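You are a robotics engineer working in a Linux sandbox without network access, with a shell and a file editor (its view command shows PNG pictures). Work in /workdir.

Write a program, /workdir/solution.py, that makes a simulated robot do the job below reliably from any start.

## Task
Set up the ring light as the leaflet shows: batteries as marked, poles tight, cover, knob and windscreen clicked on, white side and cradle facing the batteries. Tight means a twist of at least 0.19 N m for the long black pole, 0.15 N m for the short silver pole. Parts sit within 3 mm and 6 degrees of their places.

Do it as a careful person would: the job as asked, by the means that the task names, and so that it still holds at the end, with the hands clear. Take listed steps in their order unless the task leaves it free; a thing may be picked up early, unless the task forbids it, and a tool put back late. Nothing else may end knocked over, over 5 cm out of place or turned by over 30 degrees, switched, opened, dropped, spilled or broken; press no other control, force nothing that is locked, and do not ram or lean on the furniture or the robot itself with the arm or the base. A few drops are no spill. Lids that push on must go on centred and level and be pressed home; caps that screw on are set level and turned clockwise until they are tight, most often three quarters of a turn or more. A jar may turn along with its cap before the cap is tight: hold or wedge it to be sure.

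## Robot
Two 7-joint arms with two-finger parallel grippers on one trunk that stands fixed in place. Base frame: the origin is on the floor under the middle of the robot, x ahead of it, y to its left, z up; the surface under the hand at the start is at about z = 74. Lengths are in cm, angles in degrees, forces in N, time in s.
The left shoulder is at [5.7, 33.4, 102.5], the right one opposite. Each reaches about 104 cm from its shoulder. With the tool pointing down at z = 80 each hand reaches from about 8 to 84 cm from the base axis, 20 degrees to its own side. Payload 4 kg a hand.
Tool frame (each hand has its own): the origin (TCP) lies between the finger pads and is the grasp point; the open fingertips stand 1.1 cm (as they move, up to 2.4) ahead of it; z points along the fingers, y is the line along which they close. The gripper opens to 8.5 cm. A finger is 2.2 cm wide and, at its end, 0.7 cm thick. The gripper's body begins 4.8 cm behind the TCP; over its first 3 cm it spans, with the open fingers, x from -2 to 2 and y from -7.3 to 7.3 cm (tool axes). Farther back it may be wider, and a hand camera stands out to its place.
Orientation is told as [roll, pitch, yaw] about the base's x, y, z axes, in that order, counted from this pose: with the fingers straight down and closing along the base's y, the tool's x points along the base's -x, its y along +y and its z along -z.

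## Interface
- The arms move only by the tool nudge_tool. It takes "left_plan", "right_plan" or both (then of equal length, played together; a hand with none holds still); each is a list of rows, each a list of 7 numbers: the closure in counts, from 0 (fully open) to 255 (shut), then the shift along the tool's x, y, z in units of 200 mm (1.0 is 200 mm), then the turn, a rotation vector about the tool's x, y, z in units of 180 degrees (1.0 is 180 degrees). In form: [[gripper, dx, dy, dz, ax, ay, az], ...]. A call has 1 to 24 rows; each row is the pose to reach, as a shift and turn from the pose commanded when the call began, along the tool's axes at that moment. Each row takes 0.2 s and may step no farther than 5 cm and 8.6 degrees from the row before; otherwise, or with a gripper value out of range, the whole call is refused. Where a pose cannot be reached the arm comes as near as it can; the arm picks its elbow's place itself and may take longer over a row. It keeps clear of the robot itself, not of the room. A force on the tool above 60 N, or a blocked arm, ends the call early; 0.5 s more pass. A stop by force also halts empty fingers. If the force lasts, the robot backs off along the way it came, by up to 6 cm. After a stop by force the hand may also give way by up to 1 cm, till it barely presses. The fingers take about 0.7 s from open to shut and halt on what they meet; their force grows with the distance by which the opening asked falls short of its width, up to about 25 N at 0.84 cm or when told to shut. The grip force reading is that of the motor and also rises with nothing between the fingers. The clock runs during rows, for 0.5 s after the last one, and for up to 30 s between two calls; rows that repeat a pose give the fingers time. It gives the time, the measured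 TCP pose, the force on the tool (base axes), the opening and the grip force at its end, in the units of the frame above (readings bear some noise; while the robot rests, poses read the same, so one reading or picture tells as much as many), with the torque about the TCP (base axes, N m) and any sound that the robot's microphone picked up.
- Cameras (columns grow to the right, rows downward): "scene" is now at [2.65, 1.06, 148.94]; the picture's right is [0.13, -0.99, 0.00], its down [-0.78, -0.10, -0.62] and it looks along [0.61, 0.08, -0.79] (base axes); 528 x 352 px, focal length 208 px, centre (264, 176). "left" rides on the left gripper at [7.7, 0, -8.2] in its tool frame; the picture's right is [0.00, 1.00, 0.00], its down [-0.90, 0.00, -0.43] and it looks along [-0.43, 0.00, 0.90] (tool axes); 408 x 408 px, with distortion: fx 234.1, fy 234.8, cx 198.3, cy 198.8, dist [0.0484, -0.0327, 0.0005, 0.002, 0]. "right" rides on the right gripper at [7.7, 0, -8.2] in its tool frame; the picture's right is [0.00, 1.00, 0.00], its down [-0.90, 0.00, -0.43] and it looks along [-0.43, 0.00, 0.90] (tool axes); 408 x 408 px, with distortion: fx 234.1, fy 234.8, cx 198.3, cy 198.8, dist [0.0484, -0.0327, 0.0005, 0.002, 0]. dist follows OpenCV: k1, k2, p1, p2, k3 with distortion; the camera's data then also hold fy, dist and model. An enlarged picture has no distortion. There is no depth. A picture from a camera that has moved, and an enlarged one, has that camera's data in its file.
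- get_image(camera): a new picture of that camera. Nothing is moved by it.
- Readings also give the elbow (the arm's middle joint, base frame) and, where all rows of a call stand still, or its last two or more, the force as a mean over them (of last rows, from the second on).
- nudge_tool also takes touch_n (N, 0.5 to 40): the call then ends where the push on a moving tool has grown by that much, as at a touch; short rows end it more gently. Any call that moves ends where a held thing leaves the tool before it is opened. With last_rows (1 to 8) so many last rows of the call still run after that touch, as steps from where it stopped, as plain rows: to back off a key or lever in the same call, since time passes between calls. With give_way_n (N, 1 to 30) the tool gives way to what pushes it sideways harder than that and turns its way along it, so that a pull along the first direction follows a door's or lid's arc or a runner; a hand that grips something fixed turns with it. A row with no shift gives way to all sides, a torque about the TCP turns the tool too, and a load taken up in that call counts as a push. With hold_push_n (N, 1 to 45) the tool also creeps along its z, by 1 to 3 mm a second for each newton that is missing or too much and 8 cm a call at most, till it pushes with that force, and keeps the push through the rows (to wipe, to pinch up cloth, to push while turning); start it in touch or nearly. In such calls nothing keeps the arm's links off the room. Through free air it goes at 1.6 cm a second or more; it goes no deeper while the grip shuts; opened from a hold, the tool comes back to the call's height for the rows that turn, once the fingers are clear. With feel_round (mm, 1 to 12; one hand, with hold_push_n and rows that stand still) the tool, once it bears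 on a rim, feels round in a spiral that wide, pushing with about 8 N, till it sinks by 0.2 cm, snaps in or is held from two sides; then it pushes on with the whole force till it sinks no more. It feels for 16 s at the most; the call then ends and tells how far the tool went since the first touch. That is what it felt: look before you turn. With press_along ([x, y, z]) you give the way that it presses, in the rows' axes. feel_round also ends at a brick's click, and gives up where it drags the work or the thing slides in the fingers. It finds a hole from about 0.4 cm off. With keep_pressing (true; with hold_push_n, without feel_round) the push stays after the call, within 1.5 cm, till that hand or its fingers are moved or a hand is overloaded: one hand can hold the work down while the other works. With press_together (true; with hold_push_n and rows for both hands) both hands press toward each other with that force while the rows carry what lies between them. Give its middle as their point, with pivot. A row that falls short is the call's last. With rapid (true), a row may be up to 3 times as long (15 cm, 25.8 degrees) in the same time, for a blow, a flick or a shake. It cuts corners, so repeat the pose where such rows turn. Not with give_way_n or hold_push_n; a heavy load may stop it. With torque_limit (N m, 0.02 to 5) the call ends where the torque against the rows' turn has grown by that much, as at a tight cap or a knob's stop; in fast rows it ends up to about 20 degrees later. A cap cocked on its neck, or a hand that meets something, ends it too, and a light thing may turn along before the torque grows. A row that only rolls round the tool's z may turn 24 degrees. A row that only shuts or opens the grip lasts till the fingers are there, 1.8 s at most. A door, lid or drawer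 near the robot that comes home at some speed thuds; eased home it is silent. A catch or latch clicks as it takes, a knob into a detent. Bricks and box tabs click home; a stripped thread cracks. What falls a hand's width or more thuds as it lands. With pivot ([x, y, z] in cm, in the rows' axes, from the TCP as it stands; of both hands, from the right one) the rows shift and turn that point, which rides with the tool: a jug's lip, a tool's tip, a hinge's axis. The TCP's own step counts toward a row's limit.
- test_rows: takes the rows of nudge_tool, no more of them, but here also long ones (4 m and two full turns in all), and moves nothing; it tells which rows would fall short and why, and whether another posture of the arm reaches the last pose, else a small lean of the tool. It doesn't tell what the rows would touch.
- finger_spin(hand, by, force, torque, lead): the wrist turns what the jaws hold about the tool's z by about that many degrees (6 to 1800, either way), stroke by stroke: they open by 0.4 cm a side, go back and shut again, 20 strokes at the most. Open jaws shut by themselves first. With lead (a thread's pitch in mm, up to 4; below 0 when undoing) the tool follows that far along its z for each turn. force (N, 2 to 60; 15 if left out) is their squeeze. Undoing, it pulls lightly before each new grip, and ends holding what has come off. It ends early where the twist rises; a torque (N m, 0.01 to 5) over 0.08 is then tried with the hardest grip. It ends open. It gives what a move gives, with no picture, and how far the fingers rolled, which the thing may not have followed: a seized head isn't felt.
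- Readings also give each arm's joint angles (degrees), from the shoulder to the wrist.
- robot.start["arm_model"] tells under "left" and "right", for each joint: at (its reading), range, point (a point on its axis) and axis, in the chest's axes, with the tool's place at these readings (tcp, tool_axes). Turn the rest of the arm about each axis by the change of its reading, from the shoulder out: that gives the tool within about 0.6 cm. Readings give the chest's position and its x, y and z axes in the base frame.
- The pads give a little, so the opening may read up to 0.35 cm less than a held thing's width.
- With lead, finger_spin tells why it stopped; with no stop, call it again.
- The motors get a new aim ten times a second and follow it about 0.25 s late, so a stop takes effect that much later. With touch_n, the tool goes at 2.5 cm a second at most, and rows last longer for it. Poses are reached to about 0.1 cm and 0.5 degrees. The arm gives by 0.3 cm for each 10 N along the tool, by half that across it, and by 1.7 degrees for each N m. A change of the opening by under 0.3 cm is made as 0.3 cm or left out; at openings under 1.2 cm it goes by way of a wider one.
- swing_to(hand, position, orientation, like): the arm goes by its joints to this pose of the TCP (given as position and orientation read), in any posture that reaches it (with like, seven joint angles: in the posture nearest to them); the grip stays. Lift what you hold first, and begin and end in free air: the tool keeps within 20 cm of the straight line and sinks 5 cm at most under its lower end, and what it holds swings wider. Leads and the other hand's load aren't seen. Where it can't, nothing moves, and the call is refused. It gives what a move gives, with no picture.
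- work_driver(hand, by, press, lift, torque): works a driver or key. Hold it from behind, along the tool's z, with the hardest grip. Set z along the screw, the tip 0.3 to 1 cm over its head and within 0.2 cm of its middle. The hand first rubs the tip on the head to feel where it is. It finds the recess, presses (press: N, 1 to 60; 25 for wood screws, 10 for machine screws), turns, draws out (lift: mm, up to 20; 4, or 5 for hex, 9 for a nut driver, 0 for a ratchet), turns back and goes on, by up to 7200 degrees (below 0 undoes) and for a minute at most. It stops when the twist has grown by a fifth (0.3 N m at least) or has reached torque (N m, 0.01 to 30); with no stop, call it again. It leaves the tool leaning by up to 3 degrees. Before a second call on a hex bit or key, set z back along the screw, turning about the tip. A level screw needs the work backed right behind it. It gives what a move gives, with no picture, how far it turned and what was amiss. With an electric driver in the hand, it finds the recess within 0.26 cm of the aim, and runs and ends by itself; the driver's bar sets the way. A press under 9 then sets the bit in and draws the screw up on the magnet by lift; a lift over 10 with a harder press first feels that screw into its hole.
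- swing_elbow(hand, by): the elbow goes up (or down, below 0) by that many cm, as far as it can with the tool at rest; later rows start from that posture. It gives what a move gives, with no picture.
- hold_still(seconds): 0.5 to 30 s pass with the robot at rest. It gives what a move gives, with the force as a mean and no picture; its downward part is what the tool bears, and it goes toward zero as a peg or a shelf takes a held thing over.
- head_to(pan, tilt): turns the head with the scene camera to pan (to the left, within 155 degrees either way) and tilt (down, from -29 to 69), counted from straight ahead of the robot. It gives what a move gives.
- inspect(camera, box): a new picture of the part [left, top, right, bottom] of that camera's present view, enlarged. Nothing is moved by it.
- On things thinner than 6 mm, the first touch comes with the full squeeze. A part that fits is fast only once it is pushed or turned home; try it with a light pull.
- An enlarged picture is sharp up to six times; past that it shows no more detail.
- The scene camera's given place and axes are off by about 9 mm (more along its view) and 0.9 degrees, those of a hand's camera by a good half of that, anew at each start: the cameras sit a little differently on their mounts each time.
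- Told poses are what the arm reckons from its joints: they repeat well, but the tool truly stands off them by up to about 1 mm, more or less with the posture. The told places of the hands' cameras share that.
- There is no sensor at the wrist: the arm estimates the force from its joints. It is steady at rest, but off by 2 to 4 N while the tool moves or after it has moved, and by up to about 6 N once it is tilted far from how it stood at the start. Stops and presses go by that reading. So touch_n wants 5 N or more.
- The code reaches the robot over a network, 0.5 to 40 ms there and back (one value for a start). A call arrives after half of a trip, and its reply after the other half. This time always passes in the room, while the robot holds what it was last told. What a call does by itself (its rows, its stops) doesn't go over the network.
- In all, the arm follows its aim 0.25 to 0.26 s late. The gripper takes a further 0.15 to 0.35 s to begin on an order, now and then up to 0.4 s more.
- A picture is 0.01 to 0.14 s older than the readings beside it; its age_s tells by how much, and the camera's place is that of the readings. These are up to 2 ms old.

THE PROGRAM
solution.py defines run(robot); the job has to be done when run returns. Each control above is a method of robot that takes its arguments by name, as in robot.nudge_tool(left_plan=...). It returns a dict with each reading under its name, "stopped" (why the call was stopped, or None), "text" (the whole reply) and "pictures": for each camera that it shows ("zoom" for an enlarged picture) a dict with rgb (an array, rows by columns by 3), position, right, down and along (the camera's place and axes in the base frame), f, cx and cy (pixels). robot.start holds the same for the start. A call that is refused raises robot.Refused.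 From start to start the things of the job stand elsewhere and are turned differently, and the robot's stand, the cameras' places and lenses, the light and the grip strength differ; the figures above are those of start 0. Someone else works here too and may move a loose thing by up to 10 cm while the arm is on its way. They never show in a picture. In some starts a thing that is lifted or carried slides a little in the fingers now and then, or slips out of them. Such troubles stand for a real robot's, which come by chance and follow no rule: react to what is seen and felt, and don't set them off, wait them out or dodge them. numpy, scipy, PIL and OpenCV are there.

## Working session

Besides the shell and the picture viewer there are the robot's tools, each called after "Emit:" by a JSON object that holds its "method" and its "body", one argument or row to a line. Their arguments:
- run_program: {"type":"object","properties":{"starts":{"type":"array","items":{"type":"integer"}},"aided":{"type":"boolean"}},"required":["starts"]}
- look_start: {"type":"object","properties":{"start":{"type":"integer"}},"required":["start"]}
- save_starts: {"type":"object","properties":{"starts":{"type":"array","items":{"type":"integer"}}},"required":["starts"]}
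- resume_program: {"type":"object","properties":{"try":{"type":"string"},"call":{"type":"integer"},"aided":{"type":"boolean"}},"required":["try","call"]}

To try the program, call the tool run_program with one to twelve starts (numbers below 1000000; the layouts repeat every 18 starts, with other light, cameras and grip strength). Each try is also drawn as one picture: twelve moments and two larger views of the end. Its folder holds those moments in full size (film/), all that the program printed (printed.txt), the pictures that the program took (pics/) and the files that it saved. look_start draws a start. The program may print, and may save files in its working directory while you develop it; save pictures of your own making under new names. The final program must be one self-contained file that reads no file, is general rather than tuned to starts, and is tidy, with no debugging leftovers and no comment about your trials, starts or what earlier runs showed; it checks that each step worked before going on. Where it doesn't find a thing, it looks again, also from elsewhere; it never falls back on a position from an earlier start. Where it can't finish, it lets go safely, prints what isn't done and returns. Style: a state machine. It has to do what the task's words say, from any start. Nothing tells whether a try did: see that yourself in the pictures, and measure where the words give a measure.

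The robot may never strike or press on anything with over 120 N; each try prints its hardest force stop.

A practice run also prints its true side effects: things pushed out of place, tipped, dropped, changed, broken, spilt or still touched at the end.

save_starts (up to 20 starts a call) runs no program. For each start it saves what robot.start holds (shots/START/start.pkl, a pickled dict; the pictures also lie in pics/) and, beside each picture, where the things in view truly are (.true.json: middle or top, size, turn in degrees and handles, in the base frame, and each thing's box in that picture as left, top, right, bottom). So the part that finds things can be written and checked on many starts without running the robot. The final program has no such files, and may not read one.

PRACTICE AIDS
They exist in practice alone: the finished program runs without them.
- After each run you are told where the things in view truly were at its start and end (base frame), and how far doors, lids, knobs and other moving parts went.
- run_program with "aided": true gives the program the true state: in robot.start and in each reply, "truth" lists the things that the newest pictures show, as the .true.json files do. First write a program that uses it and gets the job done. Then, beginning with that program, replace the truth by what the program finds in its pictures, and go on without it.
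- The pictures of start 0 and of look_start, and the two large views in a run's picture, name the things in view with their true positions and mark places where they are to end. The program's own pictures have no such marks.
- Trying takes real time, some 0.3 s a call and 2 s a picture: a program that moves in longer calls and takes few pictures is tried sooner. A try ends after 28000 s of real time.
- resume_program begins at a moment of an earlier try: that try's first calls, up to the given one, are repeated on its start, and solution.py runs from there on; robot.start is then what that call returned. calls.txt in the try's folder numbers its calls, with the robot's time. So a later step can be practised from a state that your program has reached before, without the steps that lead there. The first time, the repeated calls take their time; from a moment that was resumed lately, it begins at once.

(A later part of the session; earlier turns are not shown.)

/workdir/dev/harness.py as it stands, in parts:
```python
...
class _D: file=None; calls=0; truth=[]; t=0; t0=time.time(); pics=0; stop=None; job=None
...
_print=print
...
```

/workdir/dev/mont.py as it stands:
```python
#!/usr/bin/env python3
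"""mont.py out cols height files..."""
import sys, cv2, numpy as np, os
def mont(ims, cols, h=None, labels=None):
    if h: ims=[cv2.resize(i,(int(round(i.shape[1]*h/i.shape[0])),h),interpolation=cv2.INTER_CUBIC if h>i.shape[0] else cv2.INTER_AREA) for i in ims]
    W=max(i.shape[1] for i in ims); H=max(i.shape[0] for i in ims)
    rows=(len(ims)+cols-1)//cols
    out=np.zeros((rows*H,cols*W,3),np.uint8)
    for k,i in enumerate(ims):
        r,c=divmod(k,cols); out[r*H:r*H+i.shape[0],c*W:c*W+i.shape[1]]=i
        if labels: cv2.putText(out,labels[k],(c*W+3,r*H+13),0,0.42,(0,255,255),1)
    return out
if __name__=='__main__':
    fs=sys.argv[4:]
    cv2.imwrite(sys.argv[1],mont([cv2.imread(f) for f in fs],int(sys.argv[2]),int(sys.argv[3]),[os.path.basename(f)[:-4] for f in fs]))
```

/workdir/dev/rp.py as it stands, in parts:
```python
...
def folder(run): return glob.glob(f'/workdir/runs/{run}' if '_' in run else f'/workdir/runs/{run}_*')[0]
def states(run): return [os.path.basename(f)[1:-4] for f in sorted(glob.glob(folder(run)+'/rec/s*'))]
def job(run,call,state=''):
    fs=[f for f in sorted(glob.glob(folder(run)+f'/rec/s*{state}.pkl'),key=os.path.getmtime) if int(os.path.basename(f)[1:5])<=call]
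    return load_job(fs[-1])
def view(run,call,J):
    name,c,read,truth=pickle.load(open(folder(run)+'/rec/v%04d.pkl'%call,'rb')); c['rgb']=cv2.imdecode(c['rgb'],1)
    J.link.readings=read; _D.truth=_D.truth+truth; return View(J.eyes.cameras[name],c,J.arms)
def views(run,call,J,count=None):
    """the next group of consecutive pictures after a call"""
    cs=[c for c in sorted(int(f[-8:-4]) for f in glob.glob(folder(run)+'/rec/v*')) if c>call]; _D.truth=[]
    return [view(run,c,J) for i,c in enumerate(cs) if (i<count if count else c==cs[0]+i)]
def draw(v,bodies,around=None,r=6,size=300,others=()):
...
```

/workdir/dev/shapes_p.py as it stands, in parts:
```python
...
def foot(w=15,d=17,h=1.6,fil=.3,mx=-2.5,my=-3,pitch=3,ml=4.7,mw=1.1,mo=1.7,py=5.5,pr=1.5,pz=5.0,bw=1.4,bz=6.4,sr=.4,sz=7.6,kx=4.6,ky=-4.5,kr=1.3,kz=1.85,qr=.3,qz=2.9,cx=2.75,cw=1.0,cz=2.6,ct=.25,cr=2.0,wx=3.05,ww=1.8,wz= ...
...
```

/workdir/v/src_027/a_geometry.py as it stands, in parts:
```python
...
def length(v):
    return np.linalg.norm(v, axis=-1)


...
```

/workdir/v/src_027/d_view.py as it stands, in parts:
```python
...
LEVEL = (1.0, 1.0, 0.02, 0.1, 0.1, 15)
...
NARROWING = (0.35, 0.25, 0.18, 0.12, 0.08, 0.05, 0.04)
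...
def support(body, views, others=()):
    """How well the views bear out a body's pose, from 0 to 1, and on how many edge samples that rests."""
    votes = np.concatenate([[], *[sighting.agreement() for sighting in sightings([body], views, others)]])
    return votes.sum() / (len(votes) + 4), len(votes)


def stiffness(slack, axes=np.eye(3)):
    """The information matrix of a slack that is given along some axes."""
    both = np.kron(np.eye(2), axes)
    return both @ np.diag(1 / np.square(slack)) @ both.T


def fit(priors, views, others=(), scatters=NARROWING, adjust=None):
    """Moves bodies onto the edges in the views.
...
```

Emit:
{"method": "run_program", "body": {
  "starts": [38,42,71,61,67,45]
}}

```text
start 38: the program ran to its end; ended at 897 s after 563 calls; force stops 0; side effects: none; picture: runs/028_start38/film.png
truly, at the start (base frame, cm): ring light foot middle [58.5, 7.0, 77.8], turned -90.0 degrees; crossbar middle [60.4, 32.3, 76.3], turned -87.0 degrees; small light ring middle [63.0, -23.9, 84.4], turned -93.0 degrees; phone cradle middle [51.1, -27.9, 79.6], turned -93.0 degrees; microphone middle [58.8, -8.0, 79.3], turned 39.0 degrees; battery middle [69.0, 27.8, 74.7], turned -82.0 degrees; battery middle [54.6, 44.2, 75.8], turned -91.0 degrees; battery middle [47.2, 34.7, 76.2], turned 3.0 degrees; battery cover middle [49.8, 26.7, 76.7], turned -131.0 degrees; dimmer knob middle [54.4, 16.8, 75.2], turned 16.0 degrees; long black pole middle [73.9, -19.6, 75.3], turned 84.0 degrees; short silver pole middle [46.6, -24.6, 78.6], turned -5.0 degrees; foam windscreen middle [49.9, -7.8, 77.0], turned 162.0 degrees; battery parts board middle [53.9, 31.9, 74.9], turned -87.0 degrees; ring parts board middle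 [56.7, -20.6, 75.5], turned -93.0 degrees; side panel tube middle [71.2, 57.7, 74.5], turned -85.0 degrees
truly, at the end (base frame, cm): ring light foot middle [58.5, 7.0, 77.8], turned -90.0 degrees; crossbar middle [64.1, 7.0, 79.8], turned -90.0 degrees; small light ring middle [64.1, 7.0, 101.5], turned -91.0 degrees; phone cradle middle [63.8, 17.5, 83.5], turned -90.0 degrees; microphone middle [64.1, -3.5, 83.2], turned -3.0 degrees; battery middle [58.5, 9.5, 76.3], turned -90.0 degrees; battery middle [55.5, 9.5, 76.3], turned -90.0 degrees; battery middle [52.5, 9.5, 76.5], turned -90.0 degrees; battery cover middle [55.5, 9.5, 77.2], turned -90.0 degrees; dimmer knob middle [54.0, 2.5, 76.8], turned 88.0 degrees; long black pole middle [64.0, 7.0, 84.4], turned 109.0 degrees; short silver pole middle [64.0, 7.0, 90.7], turned 2.0 degrees; foam windscreen middle [64.1, -3.5, 87.1], turned 167.0 degrees; ring parts board middle [56.7, -20.6, 75.5], turned -93.0 degrees; battery parts board middle [53.9, 32.0, 74.9], turned -87.0 degrees
The ring light is set up.

start 42: the program ran to its end; ended at 894 s after 618 calls; force stops 0; side effects: none; picture: runs/028_start42/film.png
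truly, at the start (base frame, cm): ring light foot middle [67.2, 12.4, 77.8], turned -74.0 degrees; crossbar middle [74.0, 36.8, 76.3], turned -92.0 degrees; small light ring middle [70.9, -15.2, 84.4], turned -89.0 degrees; phone cradle middle [59.2, -19.9, 79.6], turned -89.0 degrees; microphone middle [55.0, -20.1, 79.3], turned 20.0 degrees; battery middle [56.3, 50.8, 74.7], turned -103.0 degrees; battery middle [67.9, 35.8, 75.8], turned 104.0 degrees; battery middle [60.3, 56.1, 74.7], turned -145.0 degrees; battery cover middle [59.1, 29.7, 76.7], turned 26.0 degrees; dimmer knob middle [55.9, 39.8, 75.4], turned 69.0 degrees; long black pole middle [67.0, -15.3, 79.3], turned -1.0 degrees; short silver pole middle [78.9, -20.4, 75.3], turned 106.0 degrees; foam windscreen middle [65.4, -8.5, 77.0], turned -82.0 degrees; ring parts board middle [64.4, -12.3, 75.5], turned -89.0 degrees; battery parts board middle [67.5, 36.9, 74.9], turned -92.0 degrees
truly, at the end (base frame, cm): ring light foot middle [67.2, 12.4, 77.8], turned -74.0 degrees; crossbar middle [72.5, 13.9, 79.8], turned 106.0 degrees; small light ring middle [70.9, -15.2, 84.4], turned -89.0 degrees; phone cradle middle [59.2, -19.9, 79.6], turned -89.0 degrees; microphone middle [55.0, -20.1, 79.3], turned 20.0 degrees; battery middle [60.8, 13.1, 76.3], turned -74.0 degrees; battery middle [66.5, 14.8, 76.4], turned -74.0 degrees; battery middle [63.6, 14.0, 76.4], turned -73.0 degrees; battery cover middle [63.6, 14.0, 77.2], turned 107.0 degrees; dimmer knob middle [64.1, 6.8, 76.8], turned -38.0 degrees; long black pole middle [67.0, -15.3, 79.3], turned -1.0 degrees; short silver pole middle [78.9, -20.4, 75.3], turned 106.0 degrees; foam windscreen middle [65.4, -8.5, 77.0], turned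 -82.0 degrees
Not done: black pole, silver pole, cradle, microphone, windscreen, ring

start 71: the program ran to its end; ended at 1284 s after 821 calls; force stops 0; side effects: none; picture: runs/028_start71/film.png
truly, at the start (base frame, cm): ring light foot middle [68.5, 7.0, 77.8], turned -90.0 degrees; crossbar middle [72.9, 33.3, 76.3], turned -80.0 degrees; small light ring middle [73.1, -23.0, 84.4], turned -96.0 degrees; phone cradle middle [60.9, -26.2, 79.6], turned -96.0 degrees; microphone middle [68.9, -16.7, 79.3], turned 72.0 degrees; battery middle [60.4, 49.0, 74.7], turned -34.0 degrees; battery middle [78.0, 44.4, 74.7], turned -77.0 degrees; battery middle [66.2, 34.3, 75.8], turned 96.0 degrees; battery cover middle [59.3, 24.6, 76.7], turned -67.0 degrees; dimmer knob middle [54.5, 32.5, 75.2], turned -75.0 degrees; long black pole middle [83.3, -24.5, 75.3], turned -100.0 degrees; short silver pole middle [80.4, -27.9, 75.3], turned -90.0 degrees; foam windscreen middle [66.9, -22.8, 77.0], turned 86.0 degrees; battery parts board middle [66.5, 32.2, 74.9], turned -80.0 degrees
truly, at the end (base frame, cm): ring light foot middle [64.5, 8.6, 77.8], turned -89.0 degrees; crossbar middle [70.0, 8.7, 79.8], turned -89.0 degrees; small light ring middle [70.0, 8.7, 101.5], turned -89.0 degrees; phone cradle middle [69.6, 19.2, 83.5], turned -89.0 degrees; microphone middle [70.1, -1.8, 83.2], turned 0.0 degrees; battery middle [61.5, 11.1, 76.3], turned -89.0 degrees; battery middle [58.5, 11.1, 76.4], turned -89.0 degrees; battery middle [64.5, 11.1, 76.3], turned -89.0 degrees; battery cover middle [61.4, 11.1, 77.2], turned -89.0 degrees; dimmer knob middle [60.0, 4.1, 76.8], turned 130.0 degrees; long black pole middle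 [70.0, 8.7, 84.4], turned -72.0 degrees; short silver pole middle [70.0, 8.7, 90.7], turned -36.0 degrees; foam windscreen middle [70.1, -1.8, 87.1], turned 69.0 degrees; ring parts board middle [67.0, -19.3, 75.5], turned -96.0 degrees
The ring light is set up.

start 61: the program ran to its end; ended at 837 s after 510 calls; force stops 0; side effects: none; picture: runs/028_start61/film.png
truly, at the start (base frame, cm): ring light foot middle [58.5, -8.0, 77.8], turned -90.0 degrees; crossbar middle [64.9, 16.1, 76.3], turned -92.0 degrees; small light ring middle [61.7, -34.1, 84.4], turned -82.0 degrees; phone cradle middle [50.6, -40.2, 79.6], turned -82.0 degrees; microphone middle [68.6, -23.7, 75.4], turned 103.0 degrees; battery middle [55.3, 27.8, 75.8], turned -75.0 degrees; battery middle [60.4, 23.8, 75.8], turned -88.0 degrees; battery middle [57.6, 20.0, 75.8], turned 59.0 degrees; battery cover middle [56.2, 6.1, 76.7], turned 179.0 degrees; dimmer knob middle [60.5, 30.7, 75.3], turned 30.0 degrees; long black pole middle [56.6, -31.7, 79.3], turned 115.0 degrees; short silver pole middle [55.8, -42.7, 78.6], turned 122.0 degrees; foam windscreen middle [44.6, -28.7, 77.0], turned -110.0 degrees; battery parts board middle [58.4, 16.4, 74.9], turned -92.0 degrees; ring parts board middle [54.9, -32.0, 75.5], turned -82.0 degrees; side panel tube middle [71.2, 42.7, 74.5], turned -85.0 degrees
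truly, at the end (base frame, cm): ring light foot middle [58.7, -8.0, 77.8], turned -90.0 degrees; crossbar middle [64.2, -8.1, 79.8], turned -90.0 degrees; small light ring middle [64.2, -8.0, 101.5], turned -92.0 degrees; phone cradle middle [63.8, 2.5, 83.5], turned -90.0 degrees; microphone middle [64.2, -18.6, 83.2], turned 1.0 degrees; battery middle [55.7, -5.5, 76.4], turned -91.0 degrees; battery middle [58.7, -5.5, 76.3], turned -90.0 degrees; battery middle [52.7, -5.5, 76.3], turned -91.0 degrees; battery cover middle [55.7, -5.5, 77.2], turned 90.0 degrees; dimmer knob middle [54.1, -12.5, 76.8], turned -115.0 degrees; long black pole middle [64.2, -8.0, 84.4], turned -23.0 degrees; short silver pole middle [64.2, -8.0, 90.7], turned 160.0 degrees; foam windscreen middle [64.2, -18.6, 87.1], turned -154.0 degrees; ring parts board middle [54.9, -32.0, 75.5], turned -82.0 degrees; battery parts board middle [58.4, 16.4, 74.9], turned -92.0 degrees
The ring light is set up.

start 67: the program ran to its end; ended at 903 s after 576 calls; force stops 0; side effects: none; picture: runs/028_start67/film.png
truly, at the start (base frame, cm): ring light foot middle [68.5, -3.0, 77.8], turned -90.0 degrees; crossbar middle [74.8, 21.1, 76.3], turned -83.0 degrees; small light ring middle [74.0, -29.3, 84.4], turned -83.0 degrees; phone cradle middle [62.8, -35.1, 79.6], turned -83.0 degrees; microphone middle [69.5, -18.8, 79.3], turned -26.0 degrees; battery middle [55.1, 30.9, 75.3], turned 154.0 degrees; battery middle [57.8, 22.0, 75.8], turned 115.0 degrees; battery middle [68.8, 22.8, 75.8], turned -94.0 degrees; battery cover middle [59.7, 13.3, 76.7], turned 70.0 degrees; dimmer knob middle [62.7, 34.1, 74.9], turned 108.0 degrees; long black pole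 middle [57.1, -45.5, 75.2], turned -18.0 degrees; short silver pole middle [72.3, -14.0, 78.6], turned -118.0 degrees; foam windscreen middle [53.7, -17.0, 76.4], turned -91.0 degrees; battery parts board middle [68.4, 20.3, 74.9], turned -83.0 degrees; ring parts board middle [67.2, -27.0, 75.5], turned -83.0 degrees
truly, at the end (base frame, cm): ring light foot middle [64.2, -4.5, 77.8], turned -91.0 degrees; crossbar middle [69.8, -4.6, 79.8], turned -91.0 degrees; small light ring middle [69.7, -4.6, 101.5], turned -91.0 degrees; phone cradle middle [69.6, 5.9, 83.5], turned -91.0 degrees; microphone middle [69.6, -15.1, 83.2], turned 89.0 degrees; battery middle [58.3, -1.9, 76.3], turned -90.0 degrees; battery middle [61.3, -2.0, 76.3], turned -91.0 degrees; battery middle [64.3, -2.0, 76.3], turned -91.0 degrees; battery cover middle [61.3, -2.0, 77.2], turned 89.0 degrees; dimmer knob middle [59.7, -9.0, 76.8], turned 151.0 degrees; long black pole middle [69.7, -4.6, 84.4], turned 97.0 degrees; short silver pole middle [69.7, -4.6, 90.7], turned -8.0 degrees; foam windscreen middle [69.6, -15.1, 87.1], turned 13.0 degrees
The ring light is set up.

start 45: the program ran to its end; ended at 815 s after 539 calls; force stops 0; side effects: none; picture: runs/028_start45/film.png
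truly, at the start (base frame, cm): ring light foot middle [54.1, 1.9, 77.8], turned 179.0 degrees; crossbar middle [71.0, 28.9, 76.3], turned 73.0 degrees; small light ring middle [67.5, -25.5, 84.4], turned -90.0 degrees; phone cradle middle [55.7, -30.0, 79.6], turned -90.0 degrees; microphone middle [72.8, -8.5, 78.2], turned 156.0 degrees; battery middle [62.2, 30.6, 75.8], turned -169.0 degrees; battery middle [54.5, 32.8, 76.2], turned 0.0 degrees; battery middle [52.6, 19.4, 75.8], turned -29.0 degrees; battery cover middle [71.8, 11.9, 76.3], turned -88.0 degrees; dimmer knob middle [49.1, 38.0, 74.9], turned 156.0 degrees; long black pole middle [72.9, -24.8, 78.2], turned 172.0 degrees; short silver pole middle [61.1, -40.2, 75.2], turned -14.0 degrees; foam windscreen middle [53.6, -10.6, 77.0], turned -51.0 degrees; ring parts board middle [61.0, -22.5, 75.5], turned -90.0 degrees; battery parts board middle [61.0, 26.5, 74.9], turned -90.0 degrees
truly, at the end (base frame, cm): ring light foot middle [54.1, 1.9, 77.8], turned 179.0 degrees; crossbar middle [54.0, -3.6, 79.8], turned -2.0 degrees; small light ring middle [54.0, -3.6, 101.5], turned 178.0 degrees; phone cradle middle [64.5, -3.7, 83.5], turned 178.0 degrees; microphone middle [43.5, -3.3, 83.2], turned 180.0 degrees; battery middle [56.6, 1.8, 76.3], turned 178.0 degrees; battery middle [56.7, 7.8, 76.3], turned 178.0 degrees; battery middle [56.7, 4.8, 76.3], turned 178.0 degrees; battery cover middle [56.7, 4.8, 77.2], turned 179.0 degrees; dimmer knob middle [49.7, 6.5, 76.8], turned 130.0 degrees; long black pole middle [54.0, -3.6, 84.4], turned -180.0 degrees; short silver pole middle [54.0, -3.6, 90.7], turned 124.0 degrees; foam windscreen middle [43.5, -3.3, 87.1], turned 164.0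 degrees; battery parts board middle [61.0, 26.5, 74.9], turned -90.0 degrees
The ring light is set up.
```

```bash
cd /workdir; grep -n '!!\|^END' runs/028_*/log.txt | cut -c1-220
```

```text
runs/028_start38/log.txt:627:!! The ring light is set up.
runs/028_start38/log.txt:628:END real 1431
runs/028_start42/log.txt:294:!! approach, black pole: the black pole is not where it was
runs/028_start42/log.txt:327:!! approach, black pole: the black pole is not where it was
runs/028_start42/log.txt:361:!! approach, black pole: the black pole is not where it was
runs/028_start42/log.txt:393:!! approach, black pole: the black pole is not where it was
runs/028_start42/log.txt:423:!! approach, black pole: the black pole is not where it was
runs/028_start42/log.txt:457:!! approach, black pole: the black pole is not where it was
runs/028_start42/log.txt:491:!! approach, black pole: the black pole is not where it was
runs/028_start42/log.txt:526:!! approach, black pole: the black pole is not where it was
runs/028_start42/log.txt:537:!! Not done: black pole, silver pole, cradle, microphone, windscreen, ring
runs/028_start42/log.txt:538:END real 1246
runs/028_start45/log.txt:610:!! The ring light is set up.
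runs/028_start45/log.txt:611:END real 1312
runs/028_start61/log.txt:578:!! The ring light is set up.
runs/028_start61/log.txt:579:END real 1350
runs/028_start67/log.txt:530:!! grip, windscreen: stopped in row 1 (right hand): the held thing left the tool; the commanded pose is now the measured one
runs/028_start67/log.txt:629:!! The ring light is set up.
runs/028_start67/log.txt:630:END real 1381
runs/028_start71/log.txt:396:!! grip, silver pole: the fingers missed the silver pole
runs/028_start71/log.txt:430:!! grip, silver pole: the fingers missed the silver pole
runs/028_start71/log.txt:463:!! grip, silver pole: the fingers missed the silver pole
runs/028_start71/log.txt:504:!! grip, silver pole: the fingers missed the silver pole
runs/028_start71/log.txt:807:!! The ring light is set up.
runs/028_start71/log.txt:808:END real 1901
```

```bash
cd /workdir && sed -n '1,60p' runs/028_start42/log.txt | grep -v '^      #' | cut -c1-200; echo ...; sed -n '280,362p' runs/028_start42/log.txt | grep -v '^      #' | cut -c1-200; cat dev/see.py dev/s1.py dev/s2.py
```

```text
SURVEY battery call 0 t=0 real 0
  adopt foot [0.48 0.38 0.35 0.33 0.32] [67.47 11.89 77.78] yaw -71.9 tilt 0.1
  adopt board [0.6  0.6  0.59 0.59 0.39] [ 64.29 -12.33  74.57] yaw 90.5 tilt 0.1
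  adopt board [0.6  0.6  0.44 0.44 0.39] [67.51 37.02 74.57] yaw -91.9 tilt 0.1
  line up 0.54 1.14 [ 0.   0.  -1.  -0.6 -1.5  0. ]
  adopt ring [0.59 0.55 0.27 0.26 0.24] [ 70.82 -15.22  84.42] yaw -89.5 tilt 0.0
  adopt cradle [0.55 0.52 0.4  0.37 0.27] [ 59.08 -19.89  79.61] yaw -89.1 tilt 0.0
  adopt crossbar [0.61 0.61 0.57 0.56 0.56] [73.99 36.81 76.3 ] yaw -91.7 tilt 0.1
  adopt cover [0.54 0.54 0.5  0.5  0.33] [59.09 29.77 76.74] yaw -154.2 tilt 0.1
  adopt windscreen [0.72 0.7  0.48 0.46 0.45] [65.31 -8.49 77.01] yaw 5.1 tilt 0.0
  adopt knob [0.66 0.66 0.66 0.65 0.59] [55.96 39.83 75.33] yaw -17.0 tilt 38.1
  adopt battery [0.55 0.55 0.53 0.52 0.51] [67.85 35.85 75.81] yaw 104.5 tilt 90.0
  adopt battery [0.55 0.52 0.51 0.49 0.35] [60.34 56.15 74.71] yaw -145.4 tilt 90.0
  adopt battery [0.52 0.49 0.36 0.32 0.27] [56.26 50.92 74.69] yaw -104.1 tilt 90.0
  adopt black pole [0.56 0.54 0.53 0.35 0.34] [ 66.92 -15.26  79.33] yaw -5.2 tilt 0.0
  adopt microphone [0.71 0.66 0.42 0.38 0.38] [ 54.87 -20.14  79.33] yaw 19.3 tilt 0.0
  adopt silver pole [0.71 0.67 0.62 0.62 0.6 ] [ 78.76 -20.38  75.25] yaw 15.5 tilt 90.0
  polarity [12.01 13.52 13.48]
CHOOSE battery call 40 t=56 real 227
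  plan battery left final=True cost 1.0 w 1.4 tilt 1>1 grip [1.92 0.02 2.5 ] pick [67.87 35.85 77.73] put [66.51 14.86 78.2 ]
APPROACH battery call 40 t=56 real 246
  adopt battery [0.48 0.4  0.35 0.32 0.31] [67.85 35.83 75.79] yaw 101.6 tilt 90.0
  moved 0.02 2.8
GRIP battery call 46 t=90 real 277
CARRY battery call 52 t=100 real 287
ALIGN battery call 55 t=107 real 296
    assembly [67.16 12.41 77.74] yaw -74.0 tilt 0.0 [0.56] [587] []
    slips 0.40 best 0.40
    held 0.61 [66.46 14.85 79.51] yaw -74.9 tilt 90.6 in hand [-0.04  0.07  0.05] [ 0.1 -0.6  0.6] views [-0.01 -0.01 -0.   -0.01  0.01  0.02] [ 0.03  0.01  0.06 -0.06 -0.02  0.1 ] [-0.03  0.01 -0.04 
  align 1.23 1.0 [ 0.01 -0.02 -1.23]
    assembly [67.14 12.42 77.74] yaw -74.1 tilt 0.0 [0.56] [572] []
    slips 0.46 best 0.46
    held 0.59 [66.44 14.83 78.23] yaw -73.5 tilt 89.9 in hand [0.01 0.02 0.02] [ 0.   0.2 -0.4] views [-0.01 -0.01 -0.01 -0.02  0.01  0.03] [ 0.04 -0.02  0.05 -0.08 -0.01  0.12] [-0.03 -0.   -0.07 -0.
  align 0.05 0.6 [ 0.01 -0.01  0.05]
...
  height -0.08
RELEASE crossbar call 245 t=313 real 625
CHECK crossbar call 247 t=315 real 627
    assembly [67.08 12.43 77.73] yaw -74.1 tilt 0.0 [0.49 0.   0.   0.   0.42 0.52] [239   0   0   0 249  90] [0.41]
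  seated? 0.72 n412 0.08 1.3 [ 0.03 -0.01 -0.07] [-1.3 -0.   0.3] [72.39 13.92 79.66] yaw -73.8 tilt 1.2
CHOOSE black pole call 250 t=315 real 629
  plan black pole left final=True cost 1.5 w 2.5 tilt 30>30 grip [-0.35 -0.01  4.11] pick [ 66.57 -15.24  79.24] put [72.44 14.28 84.24]
APPROACH black pole call 252 t=315 real 631
  adopt black pole [0.42 0.4  0.39 0.39 0.39] [ 66.71 -15.19  79.47] yaw -2.2 tilt 2.3
!! approach, black pole: the black pole is not where it was
RECOVER black pole call 260 t=325 real 642
SURVEY black pole call 267 t=346 real 660
  line up 4.53 4.53 [-0.5   0.57  0.12 -0.36 -1.32 -0.05]
  adopt black pole [0.43 0.41 0.41 0.37 0.34] [ 66.91 -15.28  79.29] yaw 0.7 tilt 0.0
  polarity [12.01 13.52 13.48]
CHOOSE black pole call 301 t=380 real 705
  plan black pole left final=True cost 1.6 w 2.5 tilt 30>30 grip [-0.71 -0.15  6.76] pick [ 66.2  -15.44  81.86] put [72.64 14.67 86.94]
APPROACH black pole call 301 t=380 real 706
  adopt black pole [0.34 0.32 0.31 0.29 0.29] [ 66.87 -15.3   79.3 ] yaw -16.9 tilt 0.1
!! approach, black pole: the black pole is not where it was
RECOVER black pole call 310 t=401 real 725
SURVEY black pole call 317 t=422 real 742
  line up 4.51 4.51 [-0.49  0.53  0.15 -0.41 -1.34 -0.01]
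  adopt black pole [0.43 0.41 0.41 0.38 0.35] [ 66.93 -15.27  79.27] yaw 2.6 tilt 0.0
  polarity [12.01 13.52 13.48]
CHOOSE black pole call 351 t=457 real 786
  plan black pole left final=True cost 2.0 w 2.5 tilt 30>30 grip [-0.35  0.03  4.11] pick [ 66.58 -15.26  79.19] put [72.57 14.31 84.31]
APPROACH black pole call 351 t=457 real 787
  adopt black pole [0.34 0.33 0.31 0.31 0.3 ] [ 66.82 -15.19  79.39] yaw -4.1 tilt 0.9
!! approach, black pole: the black pole is not where it was
RECOVER black pole call 361 t=480 real 809
"""see.py RUN:CALL:x,y,z:radius ... : the best views of the last survey before a call"""
exec(open('/workdir/dev/rp.py').read())
ims=[]
for a in sys.argv[1:]:
    run,call,at,r=a.split(':'); at=np.array(eval(at),float)
    c=int([s for s in states(run) if 'SURVEY' in s and int(s[:4])<=int(call)][-1][:4]); e=int([s for s in states(run) if int(s[:4])>c][0][:4]); J=job(run,e); vs=views(run,c,J,12)
    vs=sorted([v for v in vs if v.sees(at[None])[0]],key=lambda v:-v.f/v.project(at)[1])
    ims+=[draw(v,J.scene.loose,at,float(r),280,J.scene.found) for v in (vs*4)[:4]]
cv2.imwrite('/workdir/v/a.png',mont(ims,4))
"""replay the first survey of recorded tries: s1.py RUN..."""
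exec(open('/workdir/dev/rp.py').read())
for run in sys.argv[1:]:
    J=job(run,0); _D.truth=[]; _print('==',run)
    end=int([s for s in states(run) if 'CHOOSE' in s][0][:4])
    vs=[view(run,c,J) for c in range(1,41) if c<=end and os.path.exists(folder(run)+'/rec/v%04d.pkl'%c)]
    far=[v for v in vs if v.camera.name=='scene'][:2]; near=[v for v in vs if v.camera.name!='scene']
    t=time.time(); J.scene.take_stock(near,far); _print(J.eyes.cameras['scene'].error,time.time()-t); line_up(far,J.scene.found); J.scene.review(far)
"""re-search some parts in the first survey of recorded tries: s2.py NAMES RUN..."""
exec(open('/workdir/dev/rp.py').read())
for run in sys.argv[2:]:
    run=os.path.basename(run)
    end=int([s for s in states(run) if 'CHOOSE' in s][0][:4]); J=job(run,end,'CHOOSE'); sc=J.scene; _D.truth=[]
    vs=[view(run,c,J) for c in range(1,41) if c<=end and os.path.exists(folder(run)+'/rec/v%04d.pkl'%c)]
    far=[v for v in vs if v.camera.name=='scene']
    if run in('024_start13','024_start15'): line_up(far,sc.found); sc.calibrate(vs,(.5,.4,*NARROWING))
    out=run
    for name in sys.argv[1].split(','):
        p=[t for t in sc.things if t.name==name][0]; kn=[b for b in sc.around(p) if b.name not in('behind','holders','racks')]
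        t=time.time(); S=Search(name,vs,kn); res=S.results(); t=time.time()-t
        tr=min([t['centre'] for t in _D.truth if _NAMES.get(t['name'])==name],key=lambda c:length(c-p.centre))
        ax,o,st=S.candidates(12000,*stances(name)); d=length(o+ax@S.shape.centre-tr)
        out+=' | %s %.2f e%.1f rank %s wrong %.2f'%(name[:3],res[0][0],length(res[0][1].centre-tr),np.flatnonzero(d<.7)[:1],max([0]+[c for c,b in res if length(b.centre-tr)>2.5]))
    _print(out,flush=True)
```

```bash
cd /workdir && sed -n '1,50p' runs/028_start71/log.txt | grep adopt | cut -c1-200; echo ...; sed -n '378,530p' runs/028_start71/log.txt | grep -v '^      #' | cut -c1-200; sed -n '385,398p' runs/028_start71/log.txt | cut -c1-200
```

```text
  adopt foot [0.62 0.42 0.38 0.35 0.32] [68.34  7.24 77.77] yaw -89.6 tilt 0.1
  adopt board [0.57 0.57 0.56 0.56 0.37] [66.45 32.25 74.57] yaw 100.2 tilt 0.1
  adopt board [0.56 0.56 0.37 0.37 0.32] [ 66.98 -19.32  74.55] yaw -96.2 tilt 0.1
  adopt ring [0.5  0.5  0.5  0.29 0.27] [ 73.11 -22.99  84.41] yaw -96.2 tilt 0.1
  adopt cradle [0.49 0.46 0.46 0.35 0.33] [ 60.9  -26.24  79.58] yaw -96.2 tilt 0.0
  adopt crossbar [0.61 0.61 0.57 0.57 0.57] [72.84 33.36 76.3 ] yaw 100.1 tilt 0.0
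  adopt cover [0.55 0.55 0.52 0.52 0.34] [59.29 24.63 76.75] yaw 112.6 tilt 0.0
  adopt windscreen [0.57 0.54 0.39 0.39 0.38] [ 66.91 -22.74  76.99] yaw 15.7 tilt 0.0
  adopt knob [0.61 0.59 0.59 0.58 0.57] [54.54 32.56 75.2 ] yaw -164.5 tilt 90.0
  adopt battery [0.56 0.56 0.53 0.52 0.46] [66.16 34.35 75.81] yaw 96.4 tilt 90.0
  adopt battery [0.56 0.52 0.46 0.45 0.35] [60.29 49.06 74.7 ] yaw -33.5 tilt 90.0
  adopt battery [0.46 0.46 0.45 0.38 0.35] [78.05 44.44 74.63] yaw -75.8 tilt 91.4
  adopt black pole [0.69 0.65 0.62 0.58 0.36] [ 83.3  -24.46  75.25] yaw -9.9 tilt 90.0
  adopt microphone [0.57 0.54 0.53 0.45 0.38] [ 68.86 -16.72  79.33] yaw -11.2 tilt 0.0
  adopt silver pole [0.55 0.53 0.51 0.5  0.5 ] [80.8  51.07 75.24] yaw -111.3 tilt 90.0
...
APPROACH silver pole call 361 t=579 real 997
  adopt silver pole [0.56 0.51 0.46 0.43 0.4 ] [80.91 52.96 75.25] yaw 96.0 tilt 90.0
  moved 1.28 152.7
    has_grip gap 0.31 [inf]
CHOOSE silver pole call 368 t=587 real 1006
  plan silver pole left final=True cost 4.0 w 2.5 tilt 21>75 grip [ 1.76 -0.45  2.99] pick [80.51 52.41 77.01] put [68.74  7.38 90.21]
APPROACH silver pole call 368 t=587 real 1006
  adopt silver pole [0.45 0.44 0.41 0.4  0.4 ] [80.86 52.93 75.26] yaw 95.0 tilt 90.0
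  moved 0.06 1.0
GRIP silver pole call 375 t=596 real 1017
!! grip, silver pole: the fingers missed the silver pole
RECOVER silver pole call 379 t=603 real 1025
SURVEY silver pole call 383 t=618 real 1044
  line up 4.95 4.95 [ 0.73  0.49 -0.16  0.6  -0.39 -0.42]
  adopt silver pole [0.55 0.55 0.55 0.53 0.53] [80.33 52.68 75.25] yaw 98.2 tilt 90.0
  polarity [16.82 17.85 17.48]
CHOOSE silver pole call 417 t=652 real 1089
  plan silver pole left final=True cost 4.1 w 2.5 tilt 21>75 grip [ 1.76 -0.45  2.99] pick [79.96 52.11 77.01] put [70.05 10.58 90.26]
APPROACH silver pole call 417 t=652 real 1090
  adopt silver pole [0.43 0.42 0.41 0.4  0.38] [80.61 52.83 75.27] yaw 96.2 tilt 90.0
  moved 0.31 2.0
GRIP silver pole call 424 t=668 real 1107
!! grip, silver pole: the fingers missed the silver pole
RECOVER silver pole call 428 t=676 real 1116
SURVEY silver pole call 432 t=691 real 1135
  line up 4.96 4.96 [ 0.56  0.4  -0.14  0.53 -0.29 -0.43]
  adopt silver pole [0.6  0.58 0.57 0.57 0.56] [80.77 51.24 75.25] yaw -110.7 tilt 90.0
  polarity [16.82 17.85 17.48]
CHOOSE silver pole call 466 t=726 real 1181
  plan silver pole left final=True cost 2.4 w 2.5 tilt 45>45 grip [ 1.38 -0.01  3.18] pick [80.9  51.54 76.63] put [68.98  7.84 90.49]
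APPROACH silver pole call 466 t=726 real 1182
  adopt silver pole [0.52 0.51 0.5  0.5  0.46] [80.81 51.33 75.25] yaw -111.4 tilt 90.0
  moved 0.09 0.6
GRIP silver pole call 473 t=743 real 1198
!! grip, silver pole: the fingers missed the silver pole
RECOVER silver pole call 475 t=750 real 1209
SURVEY silver pole call 479 t=765 real 1227
  line up 4.97 4.97 [ 0.49  0.38 -0.1   0.51 -0.26 -0.44]
  adopt silver pole [0.64 0.62 0.61 0.56 0.56] [80.83 51.38 75.25] yaw -112.2 tilt 90.0
  polarity [16.82 17.85 17.48]
CHOOSE silver pole call 513 t=801 real 1270
  plan silver pole left final=True cost 2.9 w 2.5 tilt 45>45 grip [ 1.38 -0.01  3.18] pick [80.96 51.67 76.63] put [68.99  7.82 90.5 ]
APPROACH silver pole call 513 t=801 real 1271
  adopt silver pole [0.62 0.61 0.6  0.59 0.52] [80.61 51.65 75.26] yaw -93.6 tilt 90.0
  moved 0.44 18.6
    has_grip gap -0.25 [inf]
CHOOSE silver pole call 520 t=817 real 1286
  plan silver pole left final=True cost 3.0 w 2.5 tilt 47>45 grip [1.63 0.42 3.47] pick [80.2  51.7  76.89] put [68.78  7.62 90.8 ]
APPROACH silver pole call 520 t=817 real 1286
  adopt silver pole [0.64 0.6  0.59 0.55 0.52] [80.52 51.64 75.27] yaw -92.3 tilt 90.0
  moved 0.10 1.3
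GRIP silver pole call 525 t=819 real 1290
!! grip, silver pole: the fingers missed the silver pole
RECOVER silver pole call 529 t=826 real 1298
SURVEY silver pole call 533 t=841 real 1314
  line up 4.95 4.95 [ 0.5   0.36 -0.11  0.5  -0.26 -0.44]
  adopt silver pole [0.67 0.62 0.59 0.59 0.58] [ 80.36 -27.89  75.12] yaw -3.5 tilt 91.2
  polarity [16.82 17.85 17.48]
CHOOSE silver pole call 567 t=878 real 1352
  plan ring right final=False cost 10.6 w 2.1 tilt 0>0 grip [ 2.53 -0.   18.18] pick [ 72.83 -25.48  93.29] put [ 64.62 -14.1   93.27]
APPROACH silver pole call 567 t=878 real 1356
  plan silver pole left final=True cost 4.0 w 2.5 tilt 21>75 grip [ 1.76 -0.45  2.99] pick [80.51 52.41 77.01] put [68.74  7.38 90.21]
APPROACH silver pole call 368 t=587 real 1006
      #369 nudge l1 t=590  [79.6  47.91 80.41] F [1.4 1.2 2.6] w 6.52 0.0   
      #371 nudge l13 t=593  [78.8  50.74 89.7 ] F [2.  0.5 0.7] w 6.52 0.0   
      #372 nudge l13 t=596  [79.47 53.33 80.88] F [ 2.8 -0.3  0.5] w 6.52 0.1   
  adopt silver pole [0.45 0.44 0.41 0.4  0.4 ] [80.86 52.93 75.26] yaw 95.0 tilt 90.0
  moved 0.06 1.0
GRIP silver pole call 375 t=596 real 1017
      #377 nudge l1 t=598  [79.37 53.31 80.75] F [ 2.  -0.1  1.5] w 6.52 0.0   
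      #378 nudge l14 t=602 {'touch_n': 7.0} [80.51 52.38 77.1 ] F [ 0.2 -0.8  1.9] w 6.52 0.1   
      #379 nudge l1 t=603  [80.53 52.38 77.38] F [ 1.3 -0.6  5.1] w 0.0 21.1   
!! grip, silver pole: the fingers missed the silver pole
RECOVER silver pole call 379 t=603 real 1025
      #380 nudge l1 t=604  [80.61 52.38 77.39] F [ 2.5 -0.4  5.3] w 1.01 0.5   
```

```bash
cd /workdir && cat > dev/v3.py <<'EOF'
"""v3.py RUN:CALL:x,y,z:radius ... the next group of views after a call"""
exec(open('/workdir/dev/rp.py').read())
ims=[]
for a in sys.argv[1:]:
    run,call,at,r=a.split(':'); at=np.array(eval(at),float); J=job(run,int(call)); vs=views(run,int(call),J)
    ims+=[draw(v,J.scene.loose,at,float(r),300,J.scene.found) for v in (vs*3)[:3]]
cv2.imwrite('/workdir/v/b.png',mont(ims,3))
EOF
python dev/see.py 028_start71:5:80.8,51.5,75:7 028_start71:5:80.4,-27.9,75.3:6 028_start42:5:67,-15.3,79.3:6 028_start42:270:67,-15.3,79.3:6; python dev/v3.py 028_start42:252:67,-15.3,79.3:6 028_start42:301:67,-15.3,79.3:6 028_start71:520:80.8,51.5,75:7
```

```text
(no output)
```

View /workdir/v/a.png

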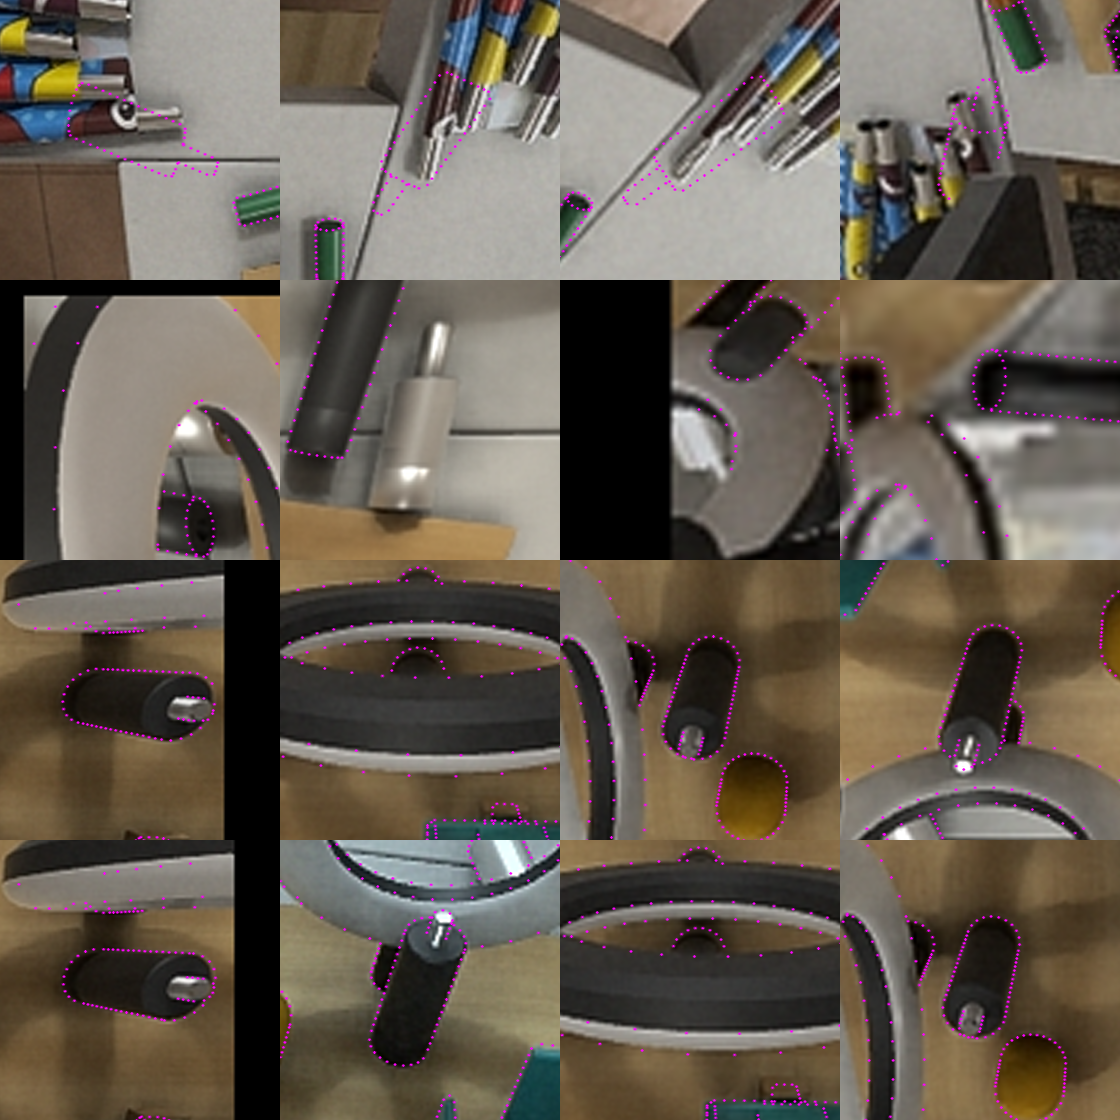

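View /workdir/v/b.png

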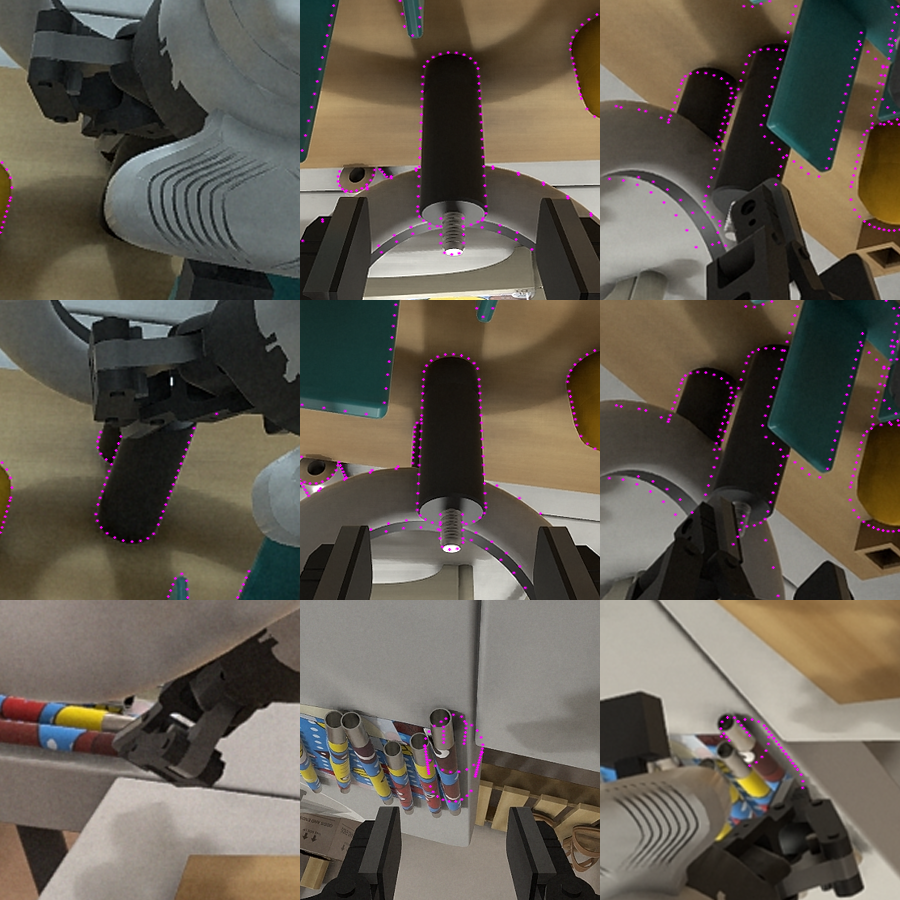

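```bash
cd /workdir && cat > dev/v4.py <<'EOF'
exec(open('/workdir/dev/rp.py').read())
_D.file=open('/dev/null','w')
for run in sys.argv[1:]:
    end=int([s for s in states(run) if 'CHOOSE' in s][0][:4]); J=job(run,end,'CHOOSE'); sc=J.scene
    vs=[view(run,c,J) for c in range(1,41) if c<=end and os.path.exists(folder(run)+'/rec/v%04d.pkl'%c)]
    _print(run,*[c.error for c in J.eyes.cameras.values()])
    _print('  ',np.array([support(b,vs,sc.found)[0] for b in sc.found]))
    before=[b.centre for b in sc.found]
    t=time.time()
    fit({b:stiffness(LEVEL) for b in sc.found},vs,sc.found,NARROWING,'cameras')
    _print('   all:   ',*[c.error for c in J.eyes.cameras.values()],time.time()-t)
    _print('  ',np.array([support(b,vs,sc.found)[0] for b in sc.found]))
    _print('  ',np.array([length(b.centre-c) for b,c in zip(sc.found,before)]), sc.foot.centre)
EOF
python dev/v4.py 028_start42 028_start71 028_start38 028_start45 028_start61 028_start67; grep -h 'held' runs/028_start42/log.txt | sed 's/.*views//' | head -12
```

```text
028_start42 [-0.5   0.57  0.12 -0.36 -1.32 -0.05] [-0.26  0.2   0.04  0.16  0.25 -0.33] [ 0.03  0.18 -0.44 -0.86 -0.73  0.11]
   [0.77 0.68 0.69 0.56 0.51 0.59 0.53 0.65 0.7  0.54 0.54 0.51 0.54 0.68 0.68]
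   all:    [-0.43  0.44  0.2  -0.42 -1.37 -0.07] [-0.31  0.19  0.02  0.14  0.29 -0.28] [-0.02  0.2  -0.47 -0.82 -0.66  0.11] 1.6051607131958008
   [0.81 0.74 0.71 0.63 0.58 0.61 0.55 0.73 0.73 0.58 0.57 0.53 0.57 0.75 0.71]
   [0.01 0.03 0.01 0.03 0.02 0.01 0.01 0.03 0.02 0.02 0.03 0.02 0.04 0.03 0.03] [67.18 12.45 77.76]
028_start71 [ 0.77  0.4  -0.12  0.54 -0.4  -0.43] [-0.3   0.21 -0.76  0.03  0.41 -0.24] [ 0.51 -0.29  0.16 -0.2  -0.33 -0.08]
   [0.79 0.65 0.66 0.58 0.52 0.6  0.54 0.6  0.61 0.55 0.54 0.49 0.8  0.61 0.56]
   all:    [ 0.74  0.4  -0.08  0.55 -0.39 -0.42] [-0.37  0.24 -0.77  0.05  0.5  -0.19] [ 0.49 -0.29  0.13 -0.19 -0.32 -0.07] 1.1961185932159424
   [0.81 0.69 0.68 0.59 0.53 0.61 0.56 0.63 0.61 0.58 0.56 0.49 0.83 0.63 0.55]
   [0.02 0.02 0.01 0.02 0.02 0.02 0.02 0.02 0.03 0.02 0.02 0.01 0.03 0.02 0.16] [68.49  7.04 77.79]
028_start38 [-0.09  0.4  -0.42  0.07 -0.42 -0.02] [-0.06 -0.28 -0.   -0.06 -0.31  0.07] [ 0.14  0.48 -0.46 -0.27  0.24  0.04]
   [0.77 0.65 0.65 0.59 0.51 0.62 0.46 0.59 0.54 0.55 0.45 0.43 0.82 0.67 0.73]
   all:    [-0.16  0.32 -0.34  0.03 -0.37 -0.06] [-0.02 -0.33 -0.   -0.11 -0.35  0.09] [ 0.13  0.49 -0.48 -0.24  0.24  0.03] 1.3496441841125488
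   [0.8  0.69 0.66 0.6  0.53 0.63 0.48 0.61 0.55 0.57 0.55 0.44 0.84 0.71 0.76]
   [0.01 0.02 0.02 0.03 0.03 0.02 0.02 0.02 0.01 0.03 0.09 0.03 0.02 0.02 0.02] [58.5   6.92 77.76]
028_start45 [-0.53  0.16  0.18 -0.09 -0.4   0.03] [-0.45  0.03 -1.29  0.06  0.14 -0.25] [-0.24  0.54 -0.81 -0.3  -0.19 -0.59]
   [0.78 0.68 0.68 0.63 0.5  0.65 0.59 0.59 0.63 0.62 0.62 0.61 0.79 0.77 0.7 ]
   all:    [-0.63 -0.03  0.18 -0.22 -0.33  0.05] [-0.45  0.   -1.31  0.01  0.14 -0.22] [-0.29  0.6  -0.86 -0.25 -0.12 -0.56] 1.6504600048065186
   [0.79 0.69 0.71 0.64 0.52 0.66 0.6  0.61 0.64 0.63 0.63 0.61 0.8  0.79 0.72]
   [0.02 0.01 0.02 0.04 0.03 0.01 0.   0.02 0.02 0.01 0.01 0.01 0.02 0.02 0.04] [54.1   1.92 77.79]
028_start61 [ 0.    0.42 -1.18  0.06  0.09 -1.02] [-0.08  0.03 -1.06 -0.57 -0.01 -0.26] [-0.4  -0.04 -0.26 -0.17  0.08  0.27]
   [0.79 0.64 0.64 0.63 0.54 0.58 0.55 0.55 0.67 0.48 0.49 0.51 0.53 0.68 0.75]
   all:    [ 0.05  0.5  -1.19  0.11  0.07 -1.08] [ 0.    0.04 -1.08 -0.56 -0.1  -0.27] [-0.36 -0.06 -0.28 -0.19  0.02  0.2 ] 1.8510615825653076
   [0.8  0.65 0.66 0.64 0.56 0.59 0.57 0.57 0.67 0.48 0.51 0.51 0.53 0.69 0.77]
   [0.01 0.02 0.02 0.03 0.03 0.01 0.02 0.02 0.01 0.01 0.01 0.02 0.01 0.01 0.04] [58.51 -8.03 77.72]
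028_start67 [ 0.3   0.08  1.98  0.19 -0.8  -0.04] [-0.46 -0.47  0.97  0.1   0.2   0.05] [ 0.01 -0.31  0.19  0.04 -0.56  0.77]
   [0.79 0.66 0.61 0.58 0.5  0.57 0.55 0.55 0.63 0.55 0.58 0.51 0.84 0.62 0.77]
   all:    [ 0.42  0.12  2.05  0.21 -0.88 -0.02] [-0.46 -0.43  0.96  0.14  0.19  0.07] [-0.   -0.31  0.15  0.07 -0.53  0.74] 3.1397507190704346
   [0.79 0.67 0.62 0.59 0.5  0.57 0.55 0.56 0.65 0.56 0.58 0.52 0.87 0.63 0.77]
   [0.01 0.01 0.01 0.01 0.02 0.01 0.02 0.01 0.02 0.01 0.01 0.03 0.01 0.02 0.01] [68.54 -3.01 77.83]
 [-0.01 -0.01 -0.   -0.01  0.01  0.02] [ 0.03  0.01  0.06 -0.06 -0.02  0.1 ] [-0.03  0.01 -0.04 -0.15 -0.2   0.06]
 [-0.01 -0.01 -0.01 -0.02  0.01  0.03] [ 0.04 -0.02  0.05 -0.08 -0.01  0.12] [-0.03 -0.   -0.07 -0.15 -0.19  0.07]
 [-0.01 -0.01 -0.   -0.03  0.01  0.09] [-0.12 -0.06  0.04  0.03 -0.23  0.09] [-0.01  0.   -0.08 -0.15 -0.19  0.18]
 [-0.01  0.   -0.01 -0.04  0.01  0.02] [-0.14 -0.02  0.    0.07 -0.18  0.  ] [-0.02 -0.   -0.09 -0.15 -0.15  0.12]
 [-0.   -0.01 -0.   -0.05 -0.   -0.09] [-0.    0.15  0.13 -0.11 -0.01 -0.  ] [-0.05  0.01 -0.04 -0.12 -0.1  -0.02]
 [ 0.    0.01 -0.01 -0.07  0.02 -0.09] [-0.03  0.15  0.1  -0.16 -0.05 -0.02] [-0.04  0.01 -0.06 -0.1  -0.1   0.1 ]
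 [ 0.03  0.   -0.01 -0.08  0.   -0.16] [-0.07  0.22  0.13 -0.16 -0.05  0.16] [-0.02 -0.02 -0.06 -0.08 -0.02  0.02]
 [ 0.02  0.   -0.01 -0.07  0.02 -0.05] [-0.05  0.22  0.17 -0.19  0.01  0.06] [-0.01 -0.04 -0.07 -0.12 -0.02 -0.  ]
      #167 nudge l8 t=231 {'hold_push_n': 8.1, 'feel_round': 4} [63.58 13.99 80.37] F [-0.5 -0.1  1.2] w 1.18 32.8   stopped in row 8 (left hand): it sank and bears again, or is held from two sides; the commanded pose is now the measured one
 [-0.01  0.01 -0.01 -0.03 -0.03 -0.03] [-0.   -0.02  0.11  0.08  0.07 -0.06] [-0.    0.   -0.02 -0.08 -0.02  0.25]
 [ 0.    0.01 -0.01 -0.04  0.01 -0.03] [ 0.01  0.02 -0.    0.17  0.03 -0.12] [-0.02  0.    0.   -0.06 -0.09  0.11]
 [ 0.    0.01 -0.   -0.06  0.02 -0.04] [ 0.01  0.02  0.06  0.21  0.04 -0.21] [-0.02  0.01 -0.01 -0.06 -0.09  0.1 ]
```

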